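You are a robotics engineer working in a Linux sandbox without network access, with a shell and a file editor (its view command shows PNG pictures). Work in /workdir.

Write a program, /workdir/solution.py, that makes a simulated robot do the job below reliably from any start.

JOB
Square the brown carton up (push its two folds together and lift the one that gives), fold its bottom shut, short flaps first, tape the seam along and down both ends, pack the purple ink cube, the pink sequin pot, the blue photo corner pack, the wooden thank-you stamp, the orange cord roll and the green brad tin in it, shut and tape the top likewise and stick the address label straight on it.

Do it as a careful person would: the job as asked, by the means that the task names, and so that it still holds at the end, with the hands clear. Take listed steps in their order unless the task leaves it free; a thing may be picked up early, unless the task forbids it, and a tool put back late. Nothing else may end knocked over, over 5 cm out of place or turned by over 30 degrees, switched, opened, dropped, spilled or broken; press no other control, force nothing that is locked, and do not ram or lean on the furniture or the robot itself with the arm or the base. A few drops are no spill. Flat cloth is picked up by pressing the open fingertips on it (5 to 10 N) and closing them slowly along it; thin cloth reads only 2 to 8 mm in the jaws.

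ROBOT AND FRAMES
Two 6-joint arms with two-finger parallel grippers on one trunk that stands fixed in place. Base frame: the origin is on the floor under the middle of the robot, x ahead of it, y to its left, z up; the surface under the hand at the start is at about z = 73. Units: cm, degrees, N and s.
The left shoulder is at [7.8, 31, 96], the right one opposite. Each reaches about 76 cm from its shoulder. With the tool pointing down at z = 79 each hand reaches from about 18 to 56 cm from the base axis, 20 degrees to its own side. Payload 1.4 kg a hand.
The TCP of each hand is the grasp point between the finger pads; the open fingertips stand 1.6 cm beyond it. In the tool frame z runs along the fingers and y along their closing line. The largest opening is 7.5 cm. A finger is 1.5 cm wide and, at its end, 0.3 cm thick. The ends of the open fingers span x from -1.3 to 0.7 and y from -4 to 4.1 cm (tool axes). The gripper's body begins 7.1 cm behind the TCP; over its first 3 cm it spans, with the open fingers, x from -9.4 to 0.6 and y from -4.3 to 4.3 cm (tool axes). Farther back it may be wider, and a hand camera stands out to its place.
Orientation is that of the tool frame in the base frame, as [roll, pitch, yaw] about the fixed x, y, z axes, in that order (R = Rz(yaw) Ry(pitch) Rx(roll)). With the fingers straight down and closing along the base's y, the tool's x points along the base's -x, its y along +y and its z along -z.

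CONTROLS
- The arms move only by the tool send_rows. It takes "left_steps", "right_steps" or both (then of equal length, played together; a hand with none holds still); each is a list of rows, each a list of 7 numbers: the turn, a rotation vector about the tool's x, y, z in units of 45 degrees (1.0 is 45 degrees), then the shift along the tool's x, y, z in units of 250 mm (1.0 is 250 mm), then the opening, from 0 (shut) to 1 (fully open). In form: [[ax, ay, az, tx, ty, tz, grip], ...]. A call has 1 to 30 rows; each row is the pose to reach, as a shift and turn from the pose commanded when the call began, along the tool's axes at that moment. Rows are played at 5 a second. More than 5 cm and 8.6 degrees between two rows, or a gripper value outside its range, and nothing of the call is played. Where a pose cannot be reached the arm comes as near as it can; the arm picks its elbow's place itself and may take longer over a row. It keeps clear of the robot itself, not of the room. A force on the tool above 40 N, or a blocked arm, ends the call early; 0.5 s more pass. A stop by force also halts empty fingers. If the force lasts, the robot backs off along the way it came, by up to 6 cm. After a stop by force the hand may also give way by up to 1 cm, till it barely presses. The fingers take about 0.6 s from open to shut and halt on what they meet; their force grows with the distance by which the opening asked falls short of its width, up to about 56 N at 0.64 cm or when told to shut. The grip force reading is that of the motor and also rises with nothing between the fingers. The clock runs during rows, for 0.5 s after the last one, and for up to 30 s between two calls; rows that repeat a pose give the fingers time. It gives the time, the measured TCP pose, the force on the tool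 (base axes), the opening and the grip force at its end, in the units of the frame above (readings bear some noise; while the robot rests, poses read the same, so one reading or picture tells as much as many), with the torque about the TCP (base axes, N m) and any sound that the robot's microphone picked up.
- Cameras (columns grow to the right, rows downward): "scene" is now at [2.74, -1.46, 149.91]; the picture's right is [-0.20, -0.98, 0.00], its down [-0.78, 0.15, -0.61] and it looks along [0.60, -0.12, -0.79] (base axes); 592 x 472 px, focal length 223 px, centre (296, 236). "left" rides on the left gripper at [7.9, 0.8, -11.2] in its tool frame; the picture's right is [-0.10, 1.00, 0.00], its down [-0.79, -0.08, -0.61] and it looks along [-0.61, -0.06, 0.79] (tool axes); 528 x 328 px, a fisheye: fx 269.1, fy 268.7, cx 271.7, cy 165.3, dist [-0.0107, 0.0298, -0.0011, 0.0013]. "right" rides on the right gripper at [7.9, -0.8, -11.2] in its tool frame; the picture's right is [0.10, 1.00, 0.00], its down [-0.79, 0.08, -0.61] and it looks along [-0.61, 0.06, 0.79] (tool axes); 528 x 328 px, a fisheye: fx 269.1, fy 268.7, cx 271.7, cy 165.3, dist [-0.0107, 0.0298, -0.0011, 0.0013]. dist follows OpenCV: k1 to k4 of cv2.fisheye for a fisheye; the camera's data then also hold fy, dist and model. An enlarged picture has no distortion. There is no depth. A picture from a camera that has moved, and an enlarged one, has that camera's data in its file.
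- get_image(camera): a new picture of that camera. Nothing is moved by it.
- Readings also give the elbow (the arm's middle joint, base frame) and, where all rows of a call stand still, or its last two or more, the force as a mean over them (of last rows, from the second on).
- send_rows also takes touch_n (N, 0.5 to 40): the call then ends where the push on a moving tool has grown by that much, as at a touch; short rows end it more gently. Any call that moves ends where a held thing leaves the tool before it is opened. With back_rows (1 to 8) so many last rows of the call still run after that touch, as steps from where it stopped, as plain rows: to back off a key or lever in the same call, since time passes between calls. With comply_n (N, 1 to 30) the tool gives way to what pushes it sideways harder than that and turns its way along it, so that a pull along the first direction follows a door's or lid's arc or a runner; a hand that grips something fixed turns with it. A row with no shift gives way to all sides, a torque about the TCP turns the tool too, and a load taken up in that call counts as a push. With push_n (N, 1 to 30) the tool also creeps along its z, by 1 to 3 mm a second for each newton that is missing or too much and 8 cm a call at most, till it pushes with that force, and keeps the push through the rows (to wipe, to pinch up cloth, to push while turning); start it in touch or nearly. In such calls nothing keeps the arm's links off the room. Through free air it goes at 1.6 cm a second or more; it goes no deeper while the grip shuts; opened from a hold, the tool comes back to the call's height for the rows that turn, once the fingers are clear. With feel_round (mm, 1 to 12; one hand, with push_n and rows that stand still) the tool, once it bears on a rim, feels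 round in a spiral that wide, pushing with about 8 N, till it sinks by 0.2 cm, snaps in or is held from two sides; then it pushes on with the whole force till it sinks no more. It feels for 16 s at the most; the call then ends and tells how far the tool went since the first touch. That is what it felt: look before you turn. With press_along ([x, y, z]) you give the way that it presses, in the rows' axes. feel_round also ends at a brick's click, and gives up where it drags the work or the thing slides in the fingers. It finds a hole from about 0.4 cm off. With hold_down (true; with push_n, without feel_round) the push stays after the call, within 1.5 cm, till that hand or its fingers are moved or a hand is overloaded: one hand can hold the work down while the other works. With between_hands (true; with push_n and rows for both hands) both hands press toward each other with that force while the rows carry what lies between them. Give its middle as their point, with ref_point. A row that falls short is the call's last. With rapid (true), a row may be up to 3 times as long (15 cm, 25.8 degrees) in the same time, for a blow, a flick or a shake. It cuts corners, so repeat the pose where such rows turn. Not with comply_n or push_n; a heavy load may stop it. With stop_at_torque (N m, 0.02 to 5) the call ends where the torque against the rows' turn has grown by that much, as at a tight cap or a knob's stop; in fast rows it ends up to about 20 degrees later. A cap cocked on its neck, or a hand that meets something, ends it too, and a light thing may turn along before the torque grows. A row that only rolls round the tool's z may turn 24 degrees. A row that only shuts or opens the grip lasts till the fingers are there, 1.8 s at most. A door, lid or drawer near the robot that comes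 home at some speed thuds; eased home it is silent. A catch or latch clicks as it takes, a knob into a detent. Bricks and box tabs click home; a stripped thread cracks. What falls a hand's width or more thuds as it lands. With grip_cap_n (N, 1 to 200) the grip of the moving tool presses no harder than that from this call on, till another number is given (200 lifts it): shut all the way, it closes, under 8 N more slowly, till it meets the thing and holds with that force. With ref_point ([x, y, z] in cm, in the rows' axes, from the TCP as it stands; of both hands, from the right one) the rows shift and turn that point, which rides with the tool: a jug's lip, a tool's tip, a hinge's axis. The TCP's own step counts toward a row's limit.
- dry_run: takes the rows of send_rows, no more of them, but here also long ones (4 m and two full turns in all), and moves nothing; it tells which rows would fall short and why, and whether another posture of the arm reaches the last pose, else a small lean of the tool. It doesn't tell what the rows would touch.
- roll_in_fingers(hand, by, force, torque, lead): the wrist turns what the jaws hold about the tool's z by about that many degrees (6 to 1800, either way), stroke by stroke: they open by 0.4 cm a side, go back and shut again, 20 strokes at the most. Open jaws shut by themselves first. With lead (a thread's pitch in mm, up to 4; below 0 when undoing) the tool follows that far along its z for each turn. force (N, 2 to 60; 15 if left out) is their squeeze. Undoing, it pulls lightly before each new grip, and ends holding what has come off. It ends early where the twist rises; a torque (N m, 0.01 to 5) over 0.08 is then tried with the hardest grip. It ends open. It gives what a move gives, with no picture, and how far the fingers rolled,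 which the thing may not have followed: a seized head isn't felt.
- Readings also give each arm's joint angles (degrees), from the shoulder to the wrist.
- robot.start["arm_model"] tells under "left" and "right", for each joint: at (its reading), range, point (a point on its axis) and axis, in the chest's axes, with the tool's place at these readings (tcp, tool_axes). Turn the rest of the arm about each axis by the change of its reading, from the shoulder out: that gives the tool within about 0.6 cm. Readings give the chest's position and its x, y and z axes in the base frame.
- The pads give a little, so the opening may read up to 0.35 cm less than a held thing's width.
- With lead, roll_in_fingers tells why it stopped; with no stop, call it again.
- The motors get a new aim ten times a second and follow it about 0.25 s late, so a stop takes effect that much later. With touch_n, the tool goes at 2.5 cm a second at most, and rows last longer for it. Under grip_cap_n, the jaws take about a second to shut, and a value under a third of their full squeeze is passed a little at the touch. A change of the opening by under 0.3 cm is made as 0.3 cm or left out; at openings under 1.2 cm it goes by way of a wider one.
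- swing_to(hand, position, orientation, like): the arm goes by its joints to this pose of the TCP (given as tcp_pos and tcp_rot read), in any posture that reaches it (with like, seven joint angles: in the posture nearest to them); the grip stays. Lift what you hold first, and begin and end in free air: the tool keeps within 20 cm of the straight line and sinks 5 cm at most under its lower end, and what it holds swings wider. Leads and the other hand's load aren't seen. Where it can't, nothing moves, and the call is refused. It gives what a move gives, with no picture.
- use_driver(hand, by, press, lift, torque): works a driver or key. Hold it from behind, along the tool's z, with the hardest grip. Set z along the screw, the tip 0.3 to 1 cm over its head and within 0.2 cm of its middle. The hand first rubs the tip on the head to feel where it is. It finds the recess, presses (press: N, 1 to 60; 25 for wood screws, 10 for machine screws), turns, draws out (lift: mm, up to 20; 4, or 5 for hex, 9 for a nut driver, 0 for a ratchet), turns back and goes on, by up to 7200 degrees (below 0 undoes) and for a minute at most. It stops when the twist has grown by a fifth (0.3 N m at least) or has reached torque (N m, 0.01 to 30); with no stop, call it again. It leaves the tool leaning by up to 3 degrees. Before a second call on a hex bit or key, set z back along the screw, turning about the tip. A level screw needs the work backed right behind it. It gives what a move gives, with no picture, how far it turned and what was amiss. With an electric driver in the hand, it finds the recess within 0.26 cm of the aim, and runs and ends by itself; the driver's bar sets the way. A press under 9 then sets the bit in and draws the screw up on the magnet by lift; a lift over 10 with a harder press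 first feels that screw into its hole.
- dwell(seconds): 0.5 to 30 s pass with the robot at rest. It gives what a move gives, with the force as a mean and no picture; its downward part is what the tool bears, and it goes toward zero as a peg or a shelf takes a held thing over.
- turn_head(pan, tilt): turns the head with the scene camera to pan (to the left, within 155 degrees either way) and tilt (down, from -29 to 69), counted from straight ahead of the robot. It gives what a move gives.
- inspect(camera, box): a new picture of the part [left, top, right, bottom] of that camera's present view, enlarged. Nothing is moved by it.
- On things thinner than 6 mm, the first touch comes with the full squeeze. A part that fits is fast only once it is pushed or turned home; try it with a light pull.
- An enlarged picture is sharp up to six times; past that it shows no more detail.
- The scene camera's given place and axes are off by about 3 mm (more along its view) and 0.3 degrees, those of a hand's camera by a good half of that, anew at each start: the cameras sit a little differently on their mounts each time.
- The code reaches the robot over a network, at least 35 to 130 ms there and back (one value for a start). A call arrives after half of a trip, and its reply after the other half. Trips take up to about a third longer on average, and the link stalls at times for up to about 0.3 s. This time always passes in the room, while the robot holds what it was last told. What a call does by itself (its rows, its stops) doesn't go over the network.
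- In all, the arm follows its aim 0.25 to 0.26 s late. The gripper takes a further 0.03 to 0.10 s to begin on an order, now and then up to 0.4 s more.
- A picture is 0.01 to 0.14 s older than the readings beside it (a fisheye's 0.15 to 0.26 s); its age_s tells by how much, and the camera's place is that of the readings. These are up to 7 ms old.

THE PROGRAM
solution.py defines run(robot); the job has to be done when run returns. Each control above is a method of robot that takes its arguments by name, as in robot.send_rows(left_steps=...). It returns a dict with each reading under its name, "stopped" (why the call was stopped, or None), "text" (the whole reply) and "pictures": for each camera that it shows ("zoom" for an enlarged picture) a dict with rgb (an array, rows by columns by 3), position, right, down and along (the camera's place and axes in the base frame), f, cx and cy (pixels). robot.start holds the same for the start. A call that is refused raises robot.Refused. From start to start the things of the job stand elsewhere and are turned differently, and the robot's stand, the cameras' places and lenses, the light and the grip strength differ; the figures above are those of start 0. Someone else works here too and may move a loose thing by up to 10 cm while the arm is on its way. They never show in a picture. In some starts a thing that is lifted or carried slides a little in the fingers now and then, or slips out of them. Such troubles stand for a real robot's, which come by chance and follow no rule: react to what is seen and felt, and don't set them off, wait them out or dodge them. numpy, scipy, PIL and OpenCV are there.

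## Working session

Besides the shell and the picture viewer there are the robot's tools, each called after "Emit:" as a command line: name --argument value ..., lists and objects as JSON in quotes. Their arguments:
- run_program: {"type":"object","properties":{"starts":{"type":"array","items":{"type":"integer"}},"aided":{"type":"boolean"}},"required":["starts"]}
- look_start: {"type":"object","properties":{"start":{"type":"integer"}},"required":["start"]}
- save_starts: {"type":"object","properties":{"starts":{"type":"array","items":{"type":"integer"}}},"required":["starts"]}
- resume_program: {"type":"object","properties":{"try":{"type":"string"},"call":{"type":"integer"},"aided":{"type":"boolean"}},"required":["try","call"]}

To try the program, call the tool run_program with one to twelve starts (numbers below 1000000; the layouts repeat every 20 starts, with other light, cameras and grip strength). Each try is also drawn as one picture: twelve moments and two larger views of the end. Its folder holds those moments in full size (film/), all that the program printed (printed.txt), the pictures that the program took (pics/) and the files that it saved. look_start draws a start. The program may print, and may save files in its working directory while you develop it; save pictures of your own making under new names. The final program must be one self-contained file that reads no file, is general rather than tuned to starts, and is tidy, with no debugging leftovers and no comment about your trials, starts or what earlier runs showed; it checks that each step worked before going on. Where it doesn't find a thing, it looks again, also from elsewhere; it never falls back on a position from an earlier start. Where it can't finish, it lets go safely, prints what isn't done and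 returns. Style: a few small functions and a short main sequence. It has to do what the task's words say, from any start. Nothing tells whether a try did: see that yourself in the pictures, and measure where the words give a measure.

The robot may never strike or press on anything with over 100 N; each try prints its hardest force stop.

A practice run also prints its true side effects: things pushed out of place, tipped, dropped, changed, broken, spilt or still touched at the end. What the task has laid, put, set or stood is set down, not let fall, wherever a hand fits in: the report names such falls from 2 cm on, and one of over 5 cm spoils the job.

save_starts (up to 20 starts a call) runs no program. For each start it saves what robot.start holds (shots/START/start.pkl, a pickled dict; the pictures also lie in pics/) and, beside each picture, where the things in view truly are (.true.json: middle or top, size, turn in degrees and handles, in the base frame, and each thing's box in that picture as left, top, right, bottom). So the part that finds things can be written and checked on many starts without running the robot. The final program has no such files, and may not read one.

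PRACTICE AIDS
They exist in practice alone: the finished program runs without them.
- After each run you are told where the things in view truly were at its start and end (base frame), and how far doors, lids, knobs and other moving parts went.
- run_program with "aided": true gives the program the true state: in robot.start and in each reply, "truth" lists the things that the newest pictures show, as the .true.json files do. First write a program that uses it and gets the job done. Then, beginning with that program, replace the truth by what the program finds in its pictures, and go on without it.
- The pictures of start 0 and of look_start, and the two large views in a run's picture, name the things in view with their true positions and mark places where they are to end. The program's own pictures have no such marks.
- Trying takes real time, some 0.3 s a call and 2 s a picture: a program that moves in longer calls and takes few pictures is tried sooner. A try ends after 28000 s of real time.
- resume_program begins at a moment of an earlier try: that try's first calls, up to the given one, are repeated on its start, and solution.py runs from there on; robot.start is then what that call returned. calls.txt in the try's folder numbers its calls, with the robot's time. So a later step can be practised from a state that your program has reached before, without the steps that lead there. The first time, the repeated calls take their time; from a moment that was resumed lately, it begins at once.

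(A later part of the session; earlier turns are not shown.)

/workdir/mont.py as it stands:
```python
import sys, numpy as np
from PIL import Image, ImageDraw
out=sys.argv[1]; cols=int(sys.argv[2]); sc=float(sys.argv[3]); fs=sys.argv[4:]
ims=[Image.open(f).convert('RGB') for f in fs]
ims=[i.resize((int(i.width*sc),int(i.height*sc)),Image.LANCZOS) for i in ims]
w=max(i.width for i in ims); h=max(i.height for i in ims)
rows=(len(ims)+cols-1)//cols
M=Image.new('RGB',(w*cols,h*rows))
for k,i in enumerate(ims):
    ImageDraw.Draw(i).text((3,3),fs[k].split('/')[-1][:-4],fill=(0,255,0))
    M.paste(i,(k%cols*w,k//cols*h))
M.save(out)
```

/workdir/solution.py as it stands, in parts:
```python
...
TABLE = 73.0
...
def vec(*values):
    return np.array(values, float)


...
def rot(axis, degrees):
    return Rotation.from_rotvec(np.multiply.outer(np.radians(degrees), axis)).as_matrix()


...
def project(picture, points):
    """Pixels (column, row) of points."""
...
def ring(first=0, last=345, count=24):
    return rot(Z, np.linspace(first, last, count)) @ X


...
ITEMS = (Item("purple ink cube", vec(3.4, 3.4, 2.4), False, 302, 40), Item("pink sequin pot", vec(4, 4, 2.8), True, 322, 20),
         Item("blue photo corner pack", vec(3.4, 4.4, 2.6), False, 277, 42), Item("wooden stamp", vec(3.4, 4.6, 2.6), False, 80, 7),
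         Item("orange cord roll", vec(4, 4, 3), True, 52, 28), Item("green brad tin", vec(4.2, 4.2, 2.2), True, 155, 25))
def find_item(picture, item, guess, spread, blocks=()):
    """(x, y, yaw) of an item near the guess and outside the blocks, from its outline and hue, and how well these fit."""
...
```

```bash
cd /workdir && cut -c1-190 runs/100_start9/log.txt | awk 'NR>198' | grep -v "^\[[0-9]*\] -\?[0-9.]* -\?[0-9.]* err" | head -170; cut -c1-150 runs/100_start9/log.txt | awk 'NR>198' | grep  "^\[[0-9]*\] -\?[0-9.]* -\?[0-9.]* err" | awk 'NR%2==0'
```

```text
[381] SOUND heard: snap
[395]  C[37.2, -21.7, 85.6] yaw-52 tilt90 fbf=90 rbf=90 w 90.0
[395] carton (2, 360) [ 44.1 -17.7] 38.6 skew -2.7 fit [74. 49.] moved [ 0.4 -0.   2.3] err [ 0.8 -0.7  0.6]
[396] tape seen [8.1 8.  8.1 8.  8.  8.  8.1 8.  8.1 8.1 8.  8.  8.  7.9 8.  8.  8.  8.  7.9 8.  7.9 6.9 6.9 6.9]
[396] ==== turn_over wall 1304 cpu 22
[396] ==== quarter_turn wall 1304 cpu 22
[396] easiest left (55, -12) margin 24.0 gap 3.4
[396] easiest right (45, 50) margin 15.0 gap 12.1
[399] -1.5 [-1.4  1.5  0.3] [ 1.7 -0.3 -0.8] [-0.6 12.9  0.2] [  0.3 -13.3   0.1] C[37.2, -21.7, 85.6] -52.0 90 f90
[400] 0.0 [-3.1  2.8  1.6] [ 3.7 -3.   0.5] [-0.6 11.5  0.2] [  0.4 -11.9   0.2] C[37.6, -22.0, 85.6] -51.0 90 f90
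[401] 0.0 [-6.3  8.6 -0.4] [ 4.3 -6.5  0. ] [-0.5 11.4  0.3] [  0.5 -11.6   0.2] C[37.5, -22.1, 85.7] -50.0 90 f90
[402] -0.0 [-5.4  7.1  0.2] [ 3.5 -5.7 -0.3] [-0.5 11.4  0.3] [  0.5 -11.7   0.3] C[37.5, -22.1, 85.7] -50.0 90 f90
[403] 0.1 [-6.   7.6 -0.8] [ 6.3 -7.8 -2.1] [-0.6 11.3  0. ] [  0.5 -11.8   0. ] C[37.6, -22.1, 87.2] -49.0 96 f90
[404] 0.0 [-5.4  7.2 -2.2] [ 5.9 -7.2 -0.6] [-0.7 11.4  0. ] [  0.5 -11.7   0.1] C[38.0, -21.7, 91.8] -49.0 120 f90
[405] 0.0 [-4.5  4.6 -1.1] [ 5.7 -5.9 -0.8] [-0.7 11.3  0.3] [  0.4 -11.7   0.2] C[39.8, -19.5, 94.8] -49.0 176 f90
[406] 0.1 [-5.8  5.6  0.2] [ 7.2 -7.2 -1.3] [-0.7 11.3 -0. ] [  0.5 -11.6   0.2] C[38.3, -19.4, 94.7] -47.0 168 f90
[407] 0.1 [-4.   4.2 -0.2] [ 5.4 -5.7 -0.3] [-0.7 11.4 -0. ] [  0.4 -11.6   0.1] C[37.5, -18.7, 94.7] -45.0 169 f90
[408] 0.3 [-7.5  7.8  0. ] [ 5.6 -6.4  0.1] [-0.7 11.4 -0.1] [  0.5 -11.6   0.3] C[38.9, -17.3, 92.8] -45.0 169 f90
[409] 0.2 [-6.9  7.2  0.4] [ 5.  -5.8 -0.3] [-0.7 11.4 -0.1] [  0.6 -11.6   0.4] C[40.6, -15.8, 90.0] -45.0 173 f90
[410] 0.2 [-7.7  6.7  0.4] [ 5.2 -5.2 -0.5] [-0.7 11.4 -0.3] [  0.6 -11.6   0.4] C[41.2, -15.1, 88.8] -45.0 178 f90
[411] 0.2 [-6.9  7.5  1.9] [ 5.  -7.1  3.7] [-0.8 11.2  0.2] [  0.6 -11.7   0.4] C[41.7, -15.0, 88.5] -45.0 180 f90
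[412] 0.2 [-9.7 11.2  4.7] [ 7.3 -9.1  4.5] [-1.  11.1  0.7] [  0.7 -11.8   0.9] C[41.7, -15.1, 88.5] -44.0 180 f90
[413] 0.2 [-0.4  1.1  1.4] [ 2.4 -0.7  0.6] [-0.9 11.5 -0.1] [  0.7 -12.1   0.4] C[41.6, -15.0, 88.5] -44.0 180 f90
[414] -4 [ 1.1 -0.8 -1. ] [-1.6  0.8  0.7] [-0.7 15.6 -0.1] [  0.5 -15.8   0.5] C[41.5, -14.9, 88.5] -44.0 180 f90
[417]  C[41.5, -14.9, 88.5] yaw-44 tilt180 w 90.0
[417] carton (3, 0) [ 42.2 -15.6] 45.8 skew 2.4 fit [81. 51. 57.] moved [-0.  -0.2  2.2] err [ 0.7 -0.7 -0.2]
[417] ==== quarter_turn wall 1369 cpu 23
[417] easiest left (45, -25) margin 12.0 gap 1.6
[417] easiest right (45, 50) margin 25.0 gap 4.7
[421] -1.5 [-0.3  1.1  0.3] [ 0.9 -0.9 -1.3] [-0.7 12.9  0.3] [  0.2 -13.3   0.1] C[41.5, -14.9, 88.5] -44.0 180 
[422] 0.0 [-3.1  3.6  1.5] [ 0.9 -1.4 -0.2] [-0.7 11.5  0.3] [  0.4 -12.    0.2] C[41.5, -15.0, 88.5] -43.0 180 
[423] 0.0 [-7.6  7.9  0. ] [ 9.1 -8.3 -0.1] [-0.5 11.3  0.4] [  0.4 -11.8   0.2] C[41.5, -14.9, 88.5] -43.0 180 
[424] -0.2 [-6.4  6.3 -1.4] [ 5.5 -5.3  0. ] [-0.5 11.4  0.4] [  0.4 -11.8   0.2] C[41.5, -14.9, 88.6] -43.0 180 
[425] -0.1 [-6.6  5.7 -1.9] [ 7.5 -6.2 -0.8] [-0.5 11.4  0.5] [  0.4 -11.7  -0.1] C[42.2, -14.2, 89.3] -43.0 172 
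[426] -0.1 [-4.6  6.  -2. ] [ 7.4 -6.2 -1.9] [-0.5 11.3  0.5] [  0.4 -11.8   0. ] C[42.6, -13.9, 91.5] -43.0 168 
[427] -0.1 [-7.4  9.2 -0.5] [ 6.1 -9.1 -1.1] [-0.6 11.4  0.4] [  0.4 -11.7  -0.1] C[43.2, -16.1, 93.3] -56.0 166 
[428] -0.3 [-5.2  9.3 -0.2] [ 3.1 -7.1 -0.1] [-0.4 11.6  0.4] [  0.4 -11.7   0.1] C[43.3, -20.0, 79.9] -72.0 73 
[429] -0.3 [-2.7 10.6 -0.6] [ 1.2 -8.6 -1.7] [-0.2 11.6  0.2] [  0.2 -11.6   0.2] C[44.0, -24.4, 81.5] -87.0 86 
[430] -0.3 [-4.2  8.5  0.2] [ 0.1 -6.8  1.4] [-0.4 11.6  0.2] [  0.1 -11.6   0.3] C[46.0, -24.2, 79.7] -87.0 87 
[431] -0.3 [-4.6 10.1 -0.5] [-0.5 -7.5  0.3] [-0.4 11.5  0.3] [  0.2 -11.7   0.4] C[47.9, -23.9, 79.2] -87.0 87 
[432] -0.3 [-5.9 10.   0. ] [-1.  -8.5  0.8] [-0.5 11.6  0.2] [  0.2 -11.6   0.5] C[48.5, -23.8, 78.3] -87.0 88 
[433] -0.3 [-3.9 10.8  0.8] [ 0.1 -8.8  1. ] [-0.5 11.6  0.4] [  0.4 -11.6   0.6] C[49.0, -23.9, 78.2] -87.0 90 
[434] -0.3 [2.5 8.8 3.9] [ 0.  -8.8  5.2] [-0.5 11.6  0.9] [  0.6 -11.6   1.1] C[49.0, -23.9, 78.2] -87.0 90 
[435] -0.3 [-2.8  1.1  0.8] [-0.3  0.2  0.3] [-0.6 11.9  0.3] [  0.6 -12.2   0.6] C[49.0, -23.9, 78.2] -87.0 90 
[436] -4 [ 2.3 -0.7 -0.6] [-0.5  1.1 -0.5] [-0.7 15.6 -0.1] [  0.5 -15.9   0.4] C[49.0, -23.9, 78.2] -87.0 90 
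[439]  C[49.0, -23.9, 78.2] yaw-87 tilt90 w 87.4
[439] carton (4, 0) [ 41.9 -25. ] 3.0 skew 2.1 fit [86. 75.] moved [-0.4 -0.  -4. ] err [ 0.5 -0.7 -0. ]
[439] ==== pack_all wall 1439 cpu 24
[439] ==== pack wall 1439 cpu 24
[440] purple ink cube [41.6 22.1 70.1] 70.4 [40.5, 21.8, 74.6] yaw -109.0 tilt 0 z [73.4, 75.8]
[440] easiest right (-180, -10) margin -49.0 gap 1.2
[440] easiest left (-180, 0) margin 27.0 gap 1.7
[443] hover [ 40.8  20.9 -19.4] 70.9 [40.5, 21.8, 74.6] yaw -109.0 tilt 0 z [73.4, 75.8]
[447] took 3.4 [40.5, 21.8, 79.3] yaw -109.0 tilt 0 z [78.1, 80.5]
[447] aside 36.8 -2.0 -180 0.0
[451] STOPPED stopped in row 3 (left hand): the force on the tool changed by as much as was asked; the commanded pose now lies on the row's line, as far along as the tool got
[451] set [-0.  -0.1  0.1] [ 0.7 -1.1  1.4] [36.1, -1.8, 74.2] yaw 0.0 tilt 1 z [73.0, 75.4] C[49.0, -23.9, 78.2] -87.0 90 b90 f90
[454] left it [36.1, -1.8, 74.2] yaw 0.0 tilt 0 z [73.0, 75.4]
[456] purple ink cube [36.6 -2.2  0.7] 81.7 [36.1, -1.8, 74.2] yaw 0.0 tilt 0 z [73.0, 75.4]
[456] easiest right (0, 0) margin 37.0 gap 2.0
[457]  C[49.0, -23.9, 78.2] yaw-87 tilt90 w 87.4
[457] carton (4, 0) [ 41.9 -25. ] 2.8 skew 2.1 fit [87.] moved [ 0.  -0.  -0.1] err [ 0.6 -0.7 -0.2]
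[457] easiest right (0, 0) margin 37.0 gap 2.0
[460] hover [36.8 -2.4 90.1] 81.5 [36.1, -1.8, 74.2] yaw 0.0 tilt 0 z [73.0, 75.4]
[464] took 3.4 [36.0, -2.1, 79.0] yaw 1.0 tilt 0 z [77.7, 80.2]
[467] STOPPED stopped in row 8 (right hand): the force on the tool changed by as much as was asked; the commanded pose now lies on the row's line, as far along as the tool got
[467] set [1.7 0.1 0.1] [ 0.7 -0.1 -1.7] [46.2, -18.0, 76.4] yaw -77.0 tilt 33 z [74.1, 78.7] C[50.1, -23.5, 78.2] -85.0 90 f90 b90
[470] left it [46.4, -17.6, 74.9] yaw -83.0 tilt 0 z [73.7, 76.1]
[471] ==== pack wall 1577 cpu 26
[472] pink sequin pot [  39.3   14.3 -107.8] 64.2 [38.5, 14.4, 74.8] yaw -104.0 tilt 0 z [73.4, 76.2]
[472] easiest right (-180, 20) margin 20.0 gap 1.8
[473]  C[50.1, -23.5, 78.2] yaw-85 tilt90 w 87.4
[473] carton (4, 0) [ 43. -25.] 5.6 skew 2.2 fit [87.] moved [ 1.1 -0.   2.8] err [ 0.5 -0.9  0.6]
[473] easiest right (-180, 20) margin 20.0 gap 1.8
[476] hover [  39.5   14.7 -116.2] 41.9 [38.5, 14.4, 74.8] yaw -104.0 tilt 0 z [73.4, 76.2]
[479] pink sequin pot [ 39.3  14.3 -75.6] 66.6 [38.5, 14.4, 74.8] yaw -104.0 tilt 0 z [73.4, 76.2]
[479] easiest right (105, 20) margin 17.0 gap 1.8
[480]  C[50.1, -23.5, 78.2] yaw-85 tilt90 w 87.4
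[480] carton (4, 0) [ 43. -25.] 5.7 skew 2.2 fit [87.] moved [0.  0.  0.1] err [ 0.5 -0.9  0.7]
[480] easiest right (105, 20) margin 17.0 gap 1.8
[483] hover [ 39.9  14.4 175.6] 51.7 [38.5, 14.4, 74.8] yaw -104.0 tilt 0 z [73.4, 76.2]
[487] took 3.8 [38.7, 14.3, 79.5] yaw -105.0 tilt 0 z [78.1, 81.0]
[489] set [-0.1 -0.  -1.4] [-1.5  0.5  0.8] [41.5, -31.0, 76.2] yaw -32.0 tilt 41 z [73.3, 79.1] C[50.1, -23.5, 78.2] -85.0 90 b90 f90
[492] left it [41.8, -32.5, 75.1] yaw -44.0 tilt 0 z [73.7, 76.5]
[494] ==== pack wall 1658 cpu 28
[495] blue photo corner pack [ 39.9   8.1 -21.2] 52.2 [39.2, 8.3, 74.7] yaw -109.0 tilt 0 z [73.4, 76.0]
[495] easiest right (90, 10) margin 23.0 gap 1.8
[496]  C[50.1, -23.5, 78.2] yaw-85 tilt90 w 87.4
[496] carton (4, 0) [ 43. -25.] 5.7 skew 2.2 fit [87.] moved [-0. -0.  0.] err [ 0.5 -0.9  0.7]
[496] easiest right (90, 10) margin 23.0 gap 1.8
[499] hover [40.8  8.7 70.4] 38.8 [39.2, 8.3, 74.7] yaw -109.0 tilt 0 z [73.4, 76.0]
[502] blue photo corner pack [ 39.9   8.1 -20.8] 52.3 [39.2, 8.3, 74.7] yaw -109.0 tilt 0 z [73.4, 76.0]
[502] easiest right (90, 10) margin 23.0 gap 1.8
[503]  C[50.1, -23.5, 78.2] yaw-85 tilt90 w 87.4
[503] carton (4, 0) [ 43. -25.] 5.7 skew 2.1 fit [86.] moved [-0.  0. -0.] err [ 0.5 -0.9  0.7]
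[503] easiest right (90, 10) margin 23.0 gap 1.8
[506] hover [40.8  8.9 70.5] 38.9 [39.2, 8.3, 74.7] yaw -109.0 tilt 0 z [73.4, 76.0]
[509] blue photo corner pack [ 39.9   8.1 -20.7] 52.9 [39.2, 8.3, 74.7] yaw -109.0 tilt 0 z [73.4, 76.0]
[509] easiest right (90, 10) margin 23.0 gap 1.8
[510]  C[50.1, -23.5, 78.2] yaw-85 tilt90 w 87.4
[510] carton (4, 0) [ 43. -25.] 5.7 skew 2.2 fit [87.] moved [ 0. -0.  0.] err [ 0.6 -0.9  0.7]
[510] easiest right (90, 10) margin 23.0 gap 1.8
[513] hover [40.8  8.9 70.8] 38.2 [39.2, 8.3, 74.7] yaw -109.0 tilt 0 z [73.4, 76.0]
[516] blue photo corner pack [ 39.9   8.1 -20.8] 52.9 [39.2, 8.3, 74.7] yaw -109.0 tilt 0 z [73.4, 76.0]
[516] easiest right (90, 10) margin 23.0 gap 1.8
[517]  C[50.1, -23.5, 78.2] yaw-85 tilt90 w 87.4
[517] carton (4, 0) [ 43.1 -25.1] 5.7 skew 2.1 fit [87.] moved [ 0. -0.  0.] err [ 0.6 -0.9  0.7]
[517] easiest right (90, 10) margin 23.0 gap 1.8
[520] hover [40.8  8.8 70.4] 39.2 [39.2, 8.3, 74.7] yaw -109.0 tilt 0 z [73.4, 76.0]
[523] blue photo corner pack [ 39.9   8.  -21.8] 52.9 [39.2, 8.3, 74.7] yaw -109.0 tilt 0 z [73.4, 76.0]
[523] easiest right (90, 10) margin 23.0 gap 1.8
[524]  C[50.1, -23.5, 78.2] yaw-85 tilt90 w 87.4
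[524] carton (4, 0) [ 43.1 -25.1] 5.6 skew 2.1 fit [87.] moved [ 0.1 -0.  -0.1] err [ 0.6 -1.   0.6]
[524] easiest right (90, 10) margin 23.0 gap 1.8
[527] hover [ 40.2   8.3 -20. ] 45.2 [39.2, 8.3, 74.7] yaw -109.0 tilt 0 z [73.4, 76.0]
[529] STOPPED stopped in row 1 (right hand): the force on the tool changed by as much as was asked; the commanded pose now lies on the row's line, as far along as the tool got
[530] took 7.0 [39.2, 8.2, 74.7] yaw -109.0 tilt 0 z [73.4, 76.0]
[533] blue photo corner pack [ 39.9   8.1 -20.7] 52.6 [39.2, 8.2, 74.7] yaw -109.0 tilt 0 z [73.4, 76.0]
[533] easiest right (90, 10) margin 23.0 gap 1.8
[534]  C[50.1, -23.5, 78.2] yaw-85 tilt90 w 87.4
[534] carton (4, 0) [ 43. -25.] 5.6 skew 2.3 fit [87.] moved [-0.1  0.1  0. ] err [ 0.5 -0.9  0.6]
[534] easiest right (90, 10) margin 23.0 gap 1.8
[537] hover [40.8  8.8 70.2] 38.0 [39.2, 8.2, 74.7] yaw -109.0 tilt 0 z [73.4, 76.0]
[540] blue photo corner pack [ 39.9   8.1 -21. ] 53.0 [39.2, 8.2, 74.7] yaw -109.0 tilt 0 z [73.4, 76.0]
[540] easiest right (90, 10) margin 23.0 gap 1.8
[541]  C[50.1, -23.5, 78.2] yaw-85 tilt90 w 87.4
[541] carton (4, 0) [ 43.  -25.1] 5.7 skew 2.0 fit [87.] moved [ 0.  -0.   0.1] err [ 0.5 -0.9  0.7]
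[541] easiest right (90, 10) margin 23.0 gap 1.8
[544] hover [40.9  8.8 70.2] 38.8 [39.2, 8.2, 74.7] yaw -109.0 tilt 0 z [73.4, 76.0]
[547] blue photo corner pack [ 39.9   8.1 -20.7] 52.5 [39.2, 8.2, 74.7] yaw -109.0 tilt 0 z [73.4, 76.0]
[547] easiest right (90, 10) margin 23.0 gap 1.8
[548]  C[50.1, -23.5, 78.2] yaw-85 tilt90 w 87.4
[548] carton (4, 0) [ 43.  -25.1] 5.7 skew 2.0 fit [87.] moved [-0.  0.  0.] err [ 0.5 -0.9  0.7]
[548] easiest right (90, 10) margin 23.0 gap 1.8
[551] hover [ 40.2   8.3 -19.8] 45.4 [39.2, 8.2, 74.7] yaw -109.0 tilt 0 z [73.4, 76.0]
[553] STOPPED stopped in row 1 (right hand): the force on the tool changed by as much as was asked; the commanded pose now lies on the row's line, as far along as the tool got
[554] took 7.0 [39.2, 8.2, 74.7] yaw -109.0 tilt 0 z [73.4, 76.0]
[559] inside 42.5 -33.2 40.0 [39.2, 8.2, 74.7] yaw -109.0 tilt 0 z [73.4, 76.0]
[559] SETBACK the blue photo corner pack is not packed
[559] REACH right 9 10 [ 44.5 -28.  102.9] [ 19.  27.  65.  91. 110. -75.]
[560] STOPPED ['right hand out of reach, approached as far as the arm can: row 9 (row 9: joint 4 at its end (1 is at the shoulder); short by 1.1 cm and 0.0 degrees)']
[562] ==== pack wall 1884 cpu 34
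[563] blue photo corner pack [ 39.9   8.  -21. ] 52.1 [39.2, 8.2, 74.7] yaw -109.0 tilt 0 z [73.4, 76.0]
[563] easiest right (90, 10) margin 23.0 gap 1.8
[564]  C[50.1, -23.5, 78.2] yaw-85 tilt90 w 87.4
[564] carton (4, 0) [ 43. -25.] 5.7 skew 2.2 fit [87.] moved [ 0.  0. -0.] err [ 0.5 -0.9  0.7]
[564] easiest right (90, 10) margin 23.0 gap 1.8
[567] hover [ 38.7   4.4 -18.7] 28.2 [39.2, 8.2, 74.7] yaw -109.0 tilt 0 z [73.4, 76.0]
[570] blue photo corner pack [ 39.9   8.1 -20.9] 52.3 [39.2, 8.2, 74.7] yaw -109.0 tilt 0 z [73.4, 76.0]
[570] easiest right (90, 10) margin 23.0 gap 1.8
[571]  C[50.1, -23.5, 78.2] yaw-85 tilt90 w 87.4
[571] carton (4, 0) [ 43.1 -25.1] 6.0 skew 1.5 fit [87.] moved [ 0.1 -0.1  0.3] err [ 0.6 -1.   1. ]
[571] easiest right (90, 10) margin 23.0 gap 1.8
[574] hover [40.8  8.8 70.8] 39.3 [39.2, 8.2, 74.7] yaw -109.0 tilt 0 z [73.4, 76.0]
[577] blue photo corner pack [ 39.9   8.1 -20.7] 52.7 [39.2, 8.2, 74.7] yaw -109.0 tilt 0 z [73.4, 76.0]
[577] easiest right (90, 10) margin 23.0 gap 1.8
[578]  C[50.1, -23.5, 78.2] yaw-85 tilt90 w 87.4
[578] carton (4, 0) [ 43. -25.] 5.8 skew 2.0 fit [87.] moved [-0.1  0.1 -0.2] err [ 0.5 -0.9  0.8]
[578] easiest right (90, 10) margin 23.0 gap 1.8
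[581] hover [40.9  8.9 70. ] 39.8 [39.2, 8.2, 74.7] yaw -109.0 tilt 0 z [73.4, 76.0]
[584] blue photo corner pack [ 39.9   8.1 -21. ] 52.8 [39.2, 8.2, 74.7] yaw -109.0 tilt 0 z [73.4, 76.0]
[584] easiest right (90, 10) margin 23.0 gap 1.8
[585]  C[50.1, -23.5, 78.2] yaw-85 tilt90 w 87.4
[585] carton (4, 0) [ 43.  -24.9] 5.6 skew 2.6 fit [88.] moved [ 0.   0.1 -0.2] err [ 0.5 -0.7  0.6]
[585] easiest right (90, 10) margin 23.0 gap 1.8
[588] hover [ 40.2   8.3 -19.6] 44.6 [39.2, 8.2, 74.7] yaw -109.0 tilt 0 z [73.4, 76.0]
[590] STOPPED stopped in row 1 (right hand): the force on the tool changed by as much as was asked; the commanded pose now lies on the row's line, as far along as the tool got
[591] took 7.1 [39.2, 8.2, 74.7] yaw -109.0 tilt 0 z [73.4, 76.0]
[594] blue photo corner pack [ 39.9   8.1 -20.9] 52.4 [39.2, 8.2, 74.7] yaw -109.0 tilt 0 z [73.4, 76.0]
[594] easiest right (90, 10) margin 23.0 gap 1.8
[360] 0.6 1.2 err [0.2 0.  0.3] true [1.8 0.6 1.2] F [-1. -1. 12.] heard: rip C[36.6, -21.5, 85.6] -54.0 90 b9
[362] 3.0 1.2 err [ 0.2 -0.3  0.4] true [1.5 2.6 1.2] F [ 2. -1.  9.] C[36.6, -21.5, 85.6] -54.0 90 b9
[364] 5.4 1.2 err [ 0.1 -0.3  0.4] true [1.6 4.8 1.3] F [ 1. -0. 10.] C[36.6, -21.5, 85.6] -54.0 90 b9
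[366] 7.8 1.2 err [-0.   0.   0.4] true [1.4 7.1 1.2] F [0. 0. 8.] C[36.6, -21.5, 85.6] -54.0 90 b9
[368] 10.2 1.2 err [-0.3 -0.2  0.3] true [1.1 9.2 1.2] F [-0. -1.  9.] C[36.6, -21.5, 85.6] -54.0 90 b9
[370] 11.5 2.2 err [-0.2  0.1  0.1] true [ 1.2 11.1  1.7] F [-2. -2. -1.] C[36.6, -21.5, 85.7] -54.0 90 b9
[372] 14 -0.7 err [-0.2 -0.2  0.1] true [ 1.2 13.2 -1.2] F [-0. -0.  1.] C[36.6, -21.5, 85.7] -54.0 90 b9
[374] 12.6 -0.7 err [-0.3 -0.4 -0. ] true [ 1.3 12.3 -1.4] F [-1.  5.  0.] C[36.7, -21.5, 85.6] -54.0 90 b9
[376] 12.6 -2.1 err [-0.1 -0.4  0.1] true [ 1.5 12.3 -2.7] F [0. 6. 2.] C[36.7, -21.5, 85.6] -54.0 90 b9
[378] 12.6 -3.5 err [ 0.  -0.3 -0.1] true [ 1.6 12.2 -4.2] F [0. 5. 2.] C[36.7, -21.5, 85.6] -54.0 90 b9
[380] 12.6 -4.9 err [ 0.1 -0.3  0.1] true [ 1.6 12.2 -5.5] F [0. 7. 2.] C[36.7, -21.5, 85.6] -54.0 90 b9
[382] 13.1 -4.9 err [ 0.4  0.2 -0.1] true [ 2.  13.2 -5.8] F [-1.  0. -2.] C[37.2, -21.8, 85.7] -52.0 90 b9
[384] 15.6 4 err [-0.  -0.  -0.1] true [ 1.7 15.6  3.1] F [-1. -1. -2.] C[37.2, -21.8, 85.7] -52.0 90 b9
```

```bash
cd /workdir && python3 mont.py /tmp/m.png 3 0.8 runs/100_start5/pics/130_zoom.png runs/100_start5/pics/131_zoom.png runs/100_start5/pics/132_zoom.png runs/100_start17/pics/134_zoom.png runs/100_start1/pics/147_zoom.png runs/100_start1/pics/148_zoom.png
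```

```text
(no output)
```

View /tmp/m.png

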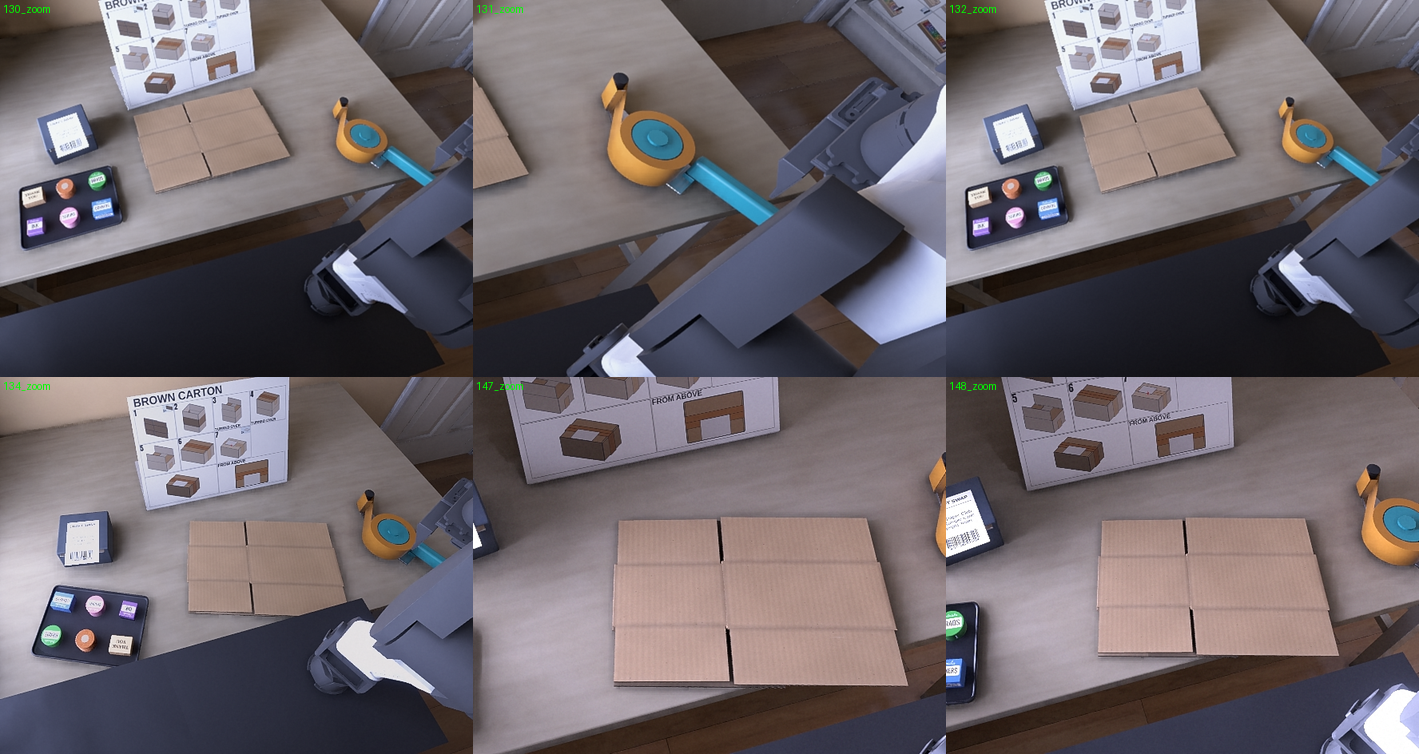

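```bash
cd /workdir && ls runs/100_start9/*.pkl | tr '\n' ' ' | sed 's#runs/100_start9/##g'; cat > v7.py <<'E'
import sys,pickle,glob
exec(open('solution.py').read())
from PIL import Image
def draw_item(f):
    pic,name,place,T=pickle.load(open(f,'rb')); item=[i for i in ITEMS if i.name==name][0]
    seen,fit=find_item(pic,item,place,4); im=pic['rgb'].copy()
    t=[t for k,t in T.items() if name.split()[0] in k and 'size' in t][0]
    for pl,col in ((seen,(0,255,0)),(vec(*t['centre'][:2],t['yaw']+90*(t['size'][0]>t['size'][1]+.3)),(255,0,0))):
        o=ring() if item.round else vec((1,1,0),(1,-1,0),(-1,-1,0),(-1,1,0))
        P=vec(*pl[:2],TABLE+.4+item.size[2])+(o*item.size/2)@rot(Z,pl[2]).T
        cv2.polylines(im,[project(pic,P).round().astype(np.int32)],True,col,1)
    print(f,seen,round(fit,2),t['centre'],t['yaw']); return im
if __name__=='__main__':
  for i,f in enumerate(sys.argv[1:]): Image.fromarray(draw_item(f)).save(f'/tmp/i{i}.png')
E
python3 v7.py runs/100_start9/item{443,460,476,483,499,527}.pkl && python3 mont.py /tmp/m.png 3 1 /tmp/i[0-5].png
```

```text
aims.pkl gun262.pkl gun329.pkl item443.pkl item460.pkl item476.pkl item483.pkl item499.pkl item506.pkl item513.pkl item520.pkl item527.pkl item537.pkl item544.pkl item551.pkl item567.pkl item574.pkl item581.pkl item588.pkl item598.pkl item605.pkl item612.pkl item622.pkl look107.pkl look110.pkl look120.pkl look123.pkl look167.pkl look178.pkl look210.pkl look218.pkl look252.pkl look285.pkl look319.pkl look395.pkl look417.pkl look439.pkl look457.pkl look473.pkl look480.pkl look496.pkl look503.pkl look510.pkl look517.pkl look524.pkl look534.pkl look541.pkl look548.pkl look564.pkl look571.pkl look578.pkl look585.pkl look595.pkl look6.pkl look602.pkl look609.pkl look619.pkl whole.pkl runs/100_start9/item443.pkl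 [ 40.84  20.88 -19.36] 0.71 [40.5, 21.8, 74.6] -109.0
runs/100_start9/item460.pkl [36.81 -2.42 90.05] 0.81 [36.1, -1.8, 74.2] 0.0
runs/100_start9/item476.pkl [  39.49   14.74 -116.17] 0.42 [38.5, 14.4, 74.8] -104.0
runs/100_start9/item483.pkl [ 39.87  14.37 175.63] 0.52 [38.5, 14.4, 74.8] -104.0
runs/100_start9/item499.pkl [40.82  8.73 70.43] 0.39 [39.2, 8.3, 74.7] -109.0
runs/100_start9/item527.pkl [ 40.18   8.28 -19.97] 0.45 [39.2, 8.3, 74.7] -109.0
```

View /tmp/m.png

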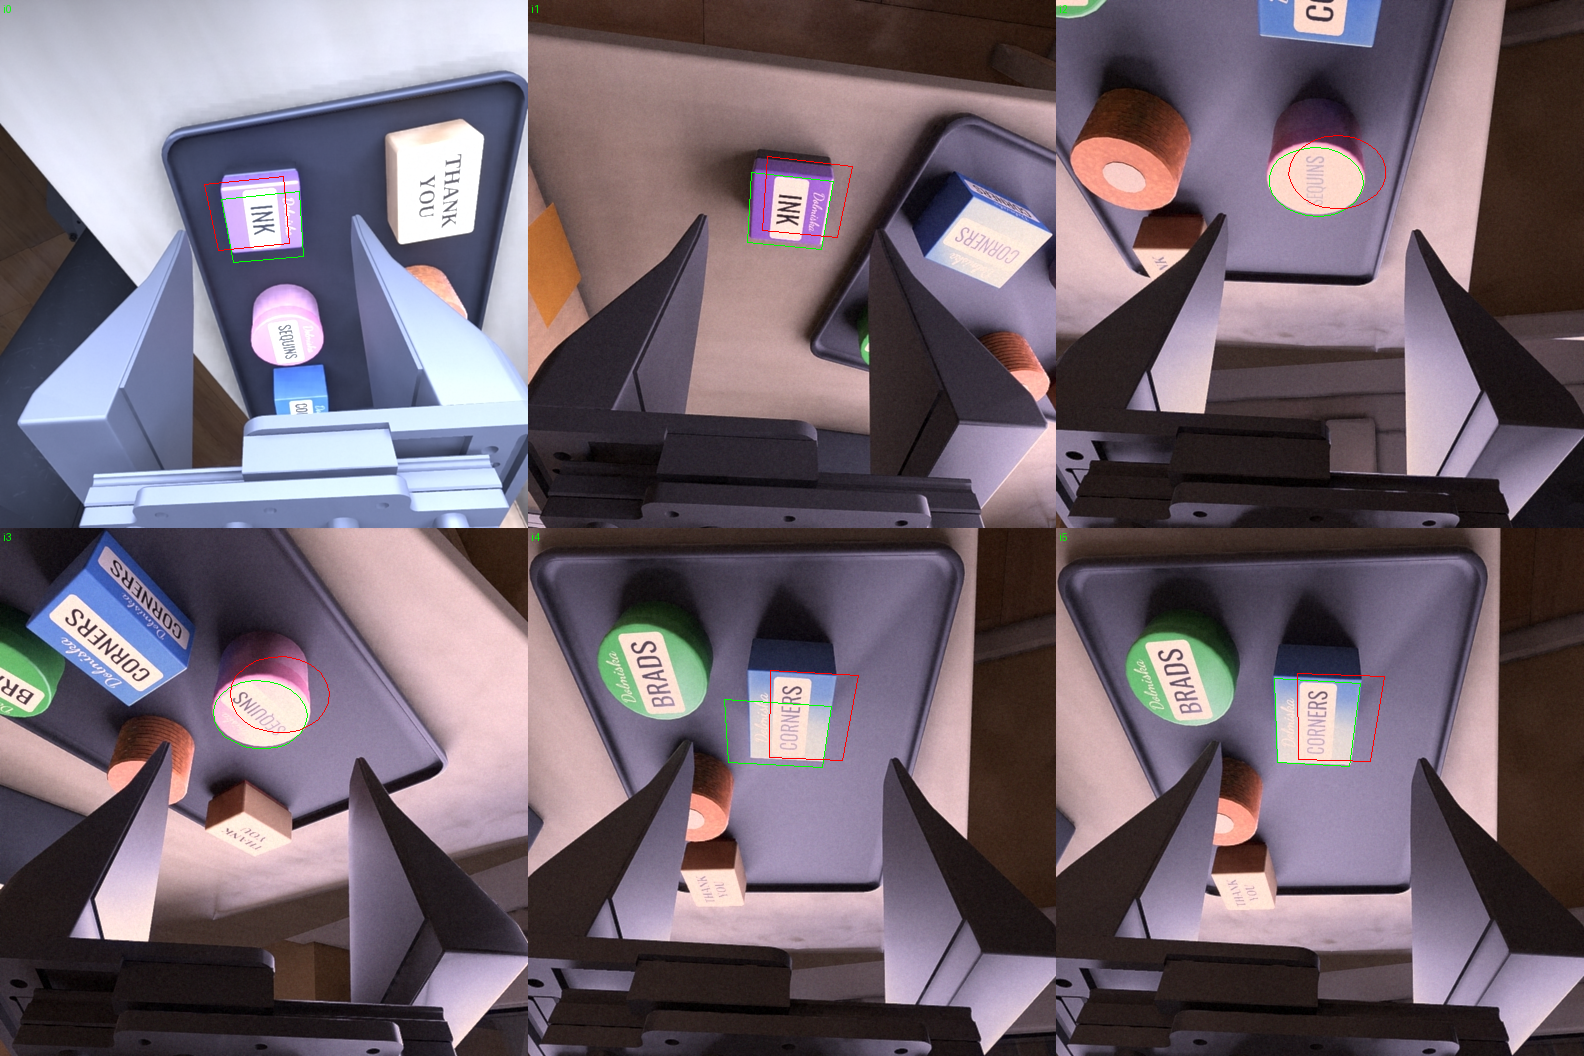

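```bash
cd /workdir && python3 - <<'E'
import pickle,glob
for n in (443,460,476,483,499):
    T=pickle.load(open(f'runs/100_start9/item{n}.pkl','rb'))[-1]
    print(n,[(t['centre']) for k,t in T.items() if 'blue' in k])
import collections
c=collections.Counter()
for f in glob.glob('runs/*/look*.pkl'):
    d=pickle.load(open(f,'rb')); c[(f.split('/')[1].split('_')[1],d.get('stance'),tuple(d.get('flaps',())), 'brown carton' in (d['truth'] or {}))]+=1
for k in sorted(c,key=str): print(k,c[k])
E
ls runs/*/item*.pkl | cut -d/ -f2 | sort | uniq -c; ls shots | tr '\n' ' '
```

```text
443 [[36.5, 7.1, 74.7]]
460 [[36.5, 7.1, 74.7]]
476 [[36.5, 7.1, 74.7]]
483 [[39.3, 8.4, 74.7]]
499 [[39.2, 8.3, 74.7]]
('start1', 0, (0, 0, 0, 0), True) 6
('start1', 1, (), True) 1
('start1', 1, (0, 0, 0, 0), True) 8
('start1', 2, (), True) 3
('start1', 2, (np.float64(86.67151985378817), np.float64(94.82282913253245), np.float64(93.93408097155789), np.float64(91.79188024041156)), True) 2
('start1', 2, (np.float64(89.99679851519949), np.float64(95.99955825693955), np.float64(103.00218281491404), np.float64(106.25294342562839)), True) 2
('start1', 2, (np.float64(90.0), np.float64(90.0), np.float64(90.0), np.float64(90.0)), True) 3
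('start1', 3, (np.float64(0.0), np.float64(0.0), np.float64(0.0), np.float64(0.0)), True) 7
('start1', 4, (np.float64(0.0), np.float64(0.0), np.float64(0.0), np.float64(0.0)), True) 12
('start1', 4, (np.float64(0.0), np.float64(0.0), np.float64(90.0), np.float64(90.0)), True) 6
('start1', 4, (np.float64(0.07583447265653694), np.float64(1.3259622161774105), np.float64(-1.4690945305756908), np.float64(4.205579631896513)), True) 1
('start1', 4, (np.float64(0.2365025671501358), np.float64(-0.24580400612888625), np.float64(-1.4462833199017697), np.float64(2.553980868055296)), True) 1
('start1', 4, (np.float64(0.4057995393862651), np.float64(1.0369902684490704), np.float64(-1.5170281295599042), np.float64(4.698868322113593)), True) 1
('start1', 4, (np.float64(0.6035365347524294), np.float64(0.8058489553264375), np.float64(-2.6029501401576254), np.float64(3.5729470116965842)), True) 1
('start1', 4, (np.float64(0.6512042384894763), np.float64(-0.5282118392741373), np.float64(-2.3890499291538627), np.float64(4.25466648612275)), True) 1
('start1', 4, (np.float64(0.6846877823826838), np.float64(-0.4635954503285522), np.float64(-2.9383349644649277), np.float64(4.6447421017651935)), True) 1
('start1', 4, (np.float64(1.0336238640985802), np.float64(0.9027706741663357), np.float64(-2.269875882706904), np.float64(4.879413343789571)), True) 1
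('start1', 4, (np.float64(1.2415236362527942), np.float64(0.18552810353838592), np.float64(-2.1378925464503222), np.float64(4.293220062379143)), True) 1
('start1', 4, (np.float64(1.7745671765647768), np.float64(0.2239571676153897), np.float64(-2.3729267794573117), np.float64(4.27788877865773)), True) 1
('start1', 4, (np.float64(118.91156107446272), np.float64(63.032779662684284), np.float64(83.84727066175374), np.float64(89.9986584120478)), True) 1
('start1', 4, (np.float64(2.1215851726115114), np.float64(1.1688746234319847), np.float64(1.0745524952674665), np.float64(3.7219672269140633)), True) 1
('start1', 4, (np.float64(2.9460225341451713), np.float64(-1.8772847807642405), np.float64(-1.480738451289789), np.float64(2.1819765755127407)), True) 1
('start1', 4, (np.float64(3.470251838555919), np.float64(1.33919200658206), np.float64(0.01507287452827566), np.float64(2.510232454403541)), True) 1
('start1', 4, (np.float64(3.4897951847188184), np.float64(-0.05437311064325595), np.float64(1.3758017877259587), np.float64(5.332487444048237)), True) 1
('start1', 4, (np.float64(3.500494246275162), np.float64(0.9346948104375705), np.float64(0.9702562582846138), np.float64(4.271416675708361)), True) 2
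('start1', 4, (np.float64(3.9701058651546393), np.float64(-1.0725646676390534), np.float64(-1.2735015512231385), np.float64(2.669708211442039)), True) 1
('start1', 4, (np.float64(4.005143076709153), np.float64(-0.4584111788225883), np.float64(-1.6988208429678382), np.float64(3.9654708807640566)), True) 1
('start1', 4, (np.float64(4.036619410592095), np.float64(1.4174909094544481), np.float64(0.3705857488117731), np.float64(4.744186288765219)), True) 1
('start1', 4, (np.float64(4.345956088101526), np.float64(0.3133370736402867), np.float64(-0.12632247479284836), np.float64(4.085517894070783)), True) 1
('start1', 4, (np.float64(90.0), np.float64(90.0), np.float64(90.0), np.float64(90.0)), True) 3
('start1', 4, (np.float64(90.69813149304738), np.float64(96.17713204948667), np.float64(91.70323200574755), np.float64(96.26939661161444)), True) 2
('start17', 0, (0, 0, 0, 0), True) 1
('start17', 1, (np.float64(0.0), np.float64(0.0), np.float64(0.0), np.float64(0.0)), True) 1
('start17', 2, (np.float64(0.0), np.float64(0.0), np.float64(0.0), np.float64(0.0)), True) 1
('start5', 0, (0, 0, 0, 0), True) 1
('start5', 1, (np.float64(0.0), np.float64(0.0), np.float64(0.0), np.float64(0.0)), True) 1
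('start5', 2, (np.float64(0.0), np.float64(0.0), np.float64(0.0), np.float64(0.0)), True) 5
('start7', 1, (np.float64(0.0), np.float64(0.0), np.float64(0.0), np.float64(0.0)), True) 1
('start7', 2, (np.float64(0.0), np.float64(0.0), np.float64(0.0), np.float64(0.0)), True) 1
('start7', 2, (np.float64(0.0), np.float64(0.0), np.float64(90.0), np.float64(90.0)), True) 2
('start9', 0, (0, 0, 0, 0), False) 1
('start9', 0, (0, 0, 0, 0), True) 4
('start9', 1, (0, 0, 0, 0), True) 1
('start9', 2, (0, 0, 0, 0), True) 1
('start9', 2, (0, 0, 90, 90), True) 2
('start9', 2, (90, 90, 90, 90), True) 4
('start9', 3, (0, 0, 0, 0), True) 1
('start9', 4, (0, 0, 0, 0), True) 20
      1 084_start1
      8 088_start1
     10 091_start1
     20 100_start9
0 1 10 11 12 13 14 15 16 17 18 19 2 3 4 5 6 7 8 9 
```

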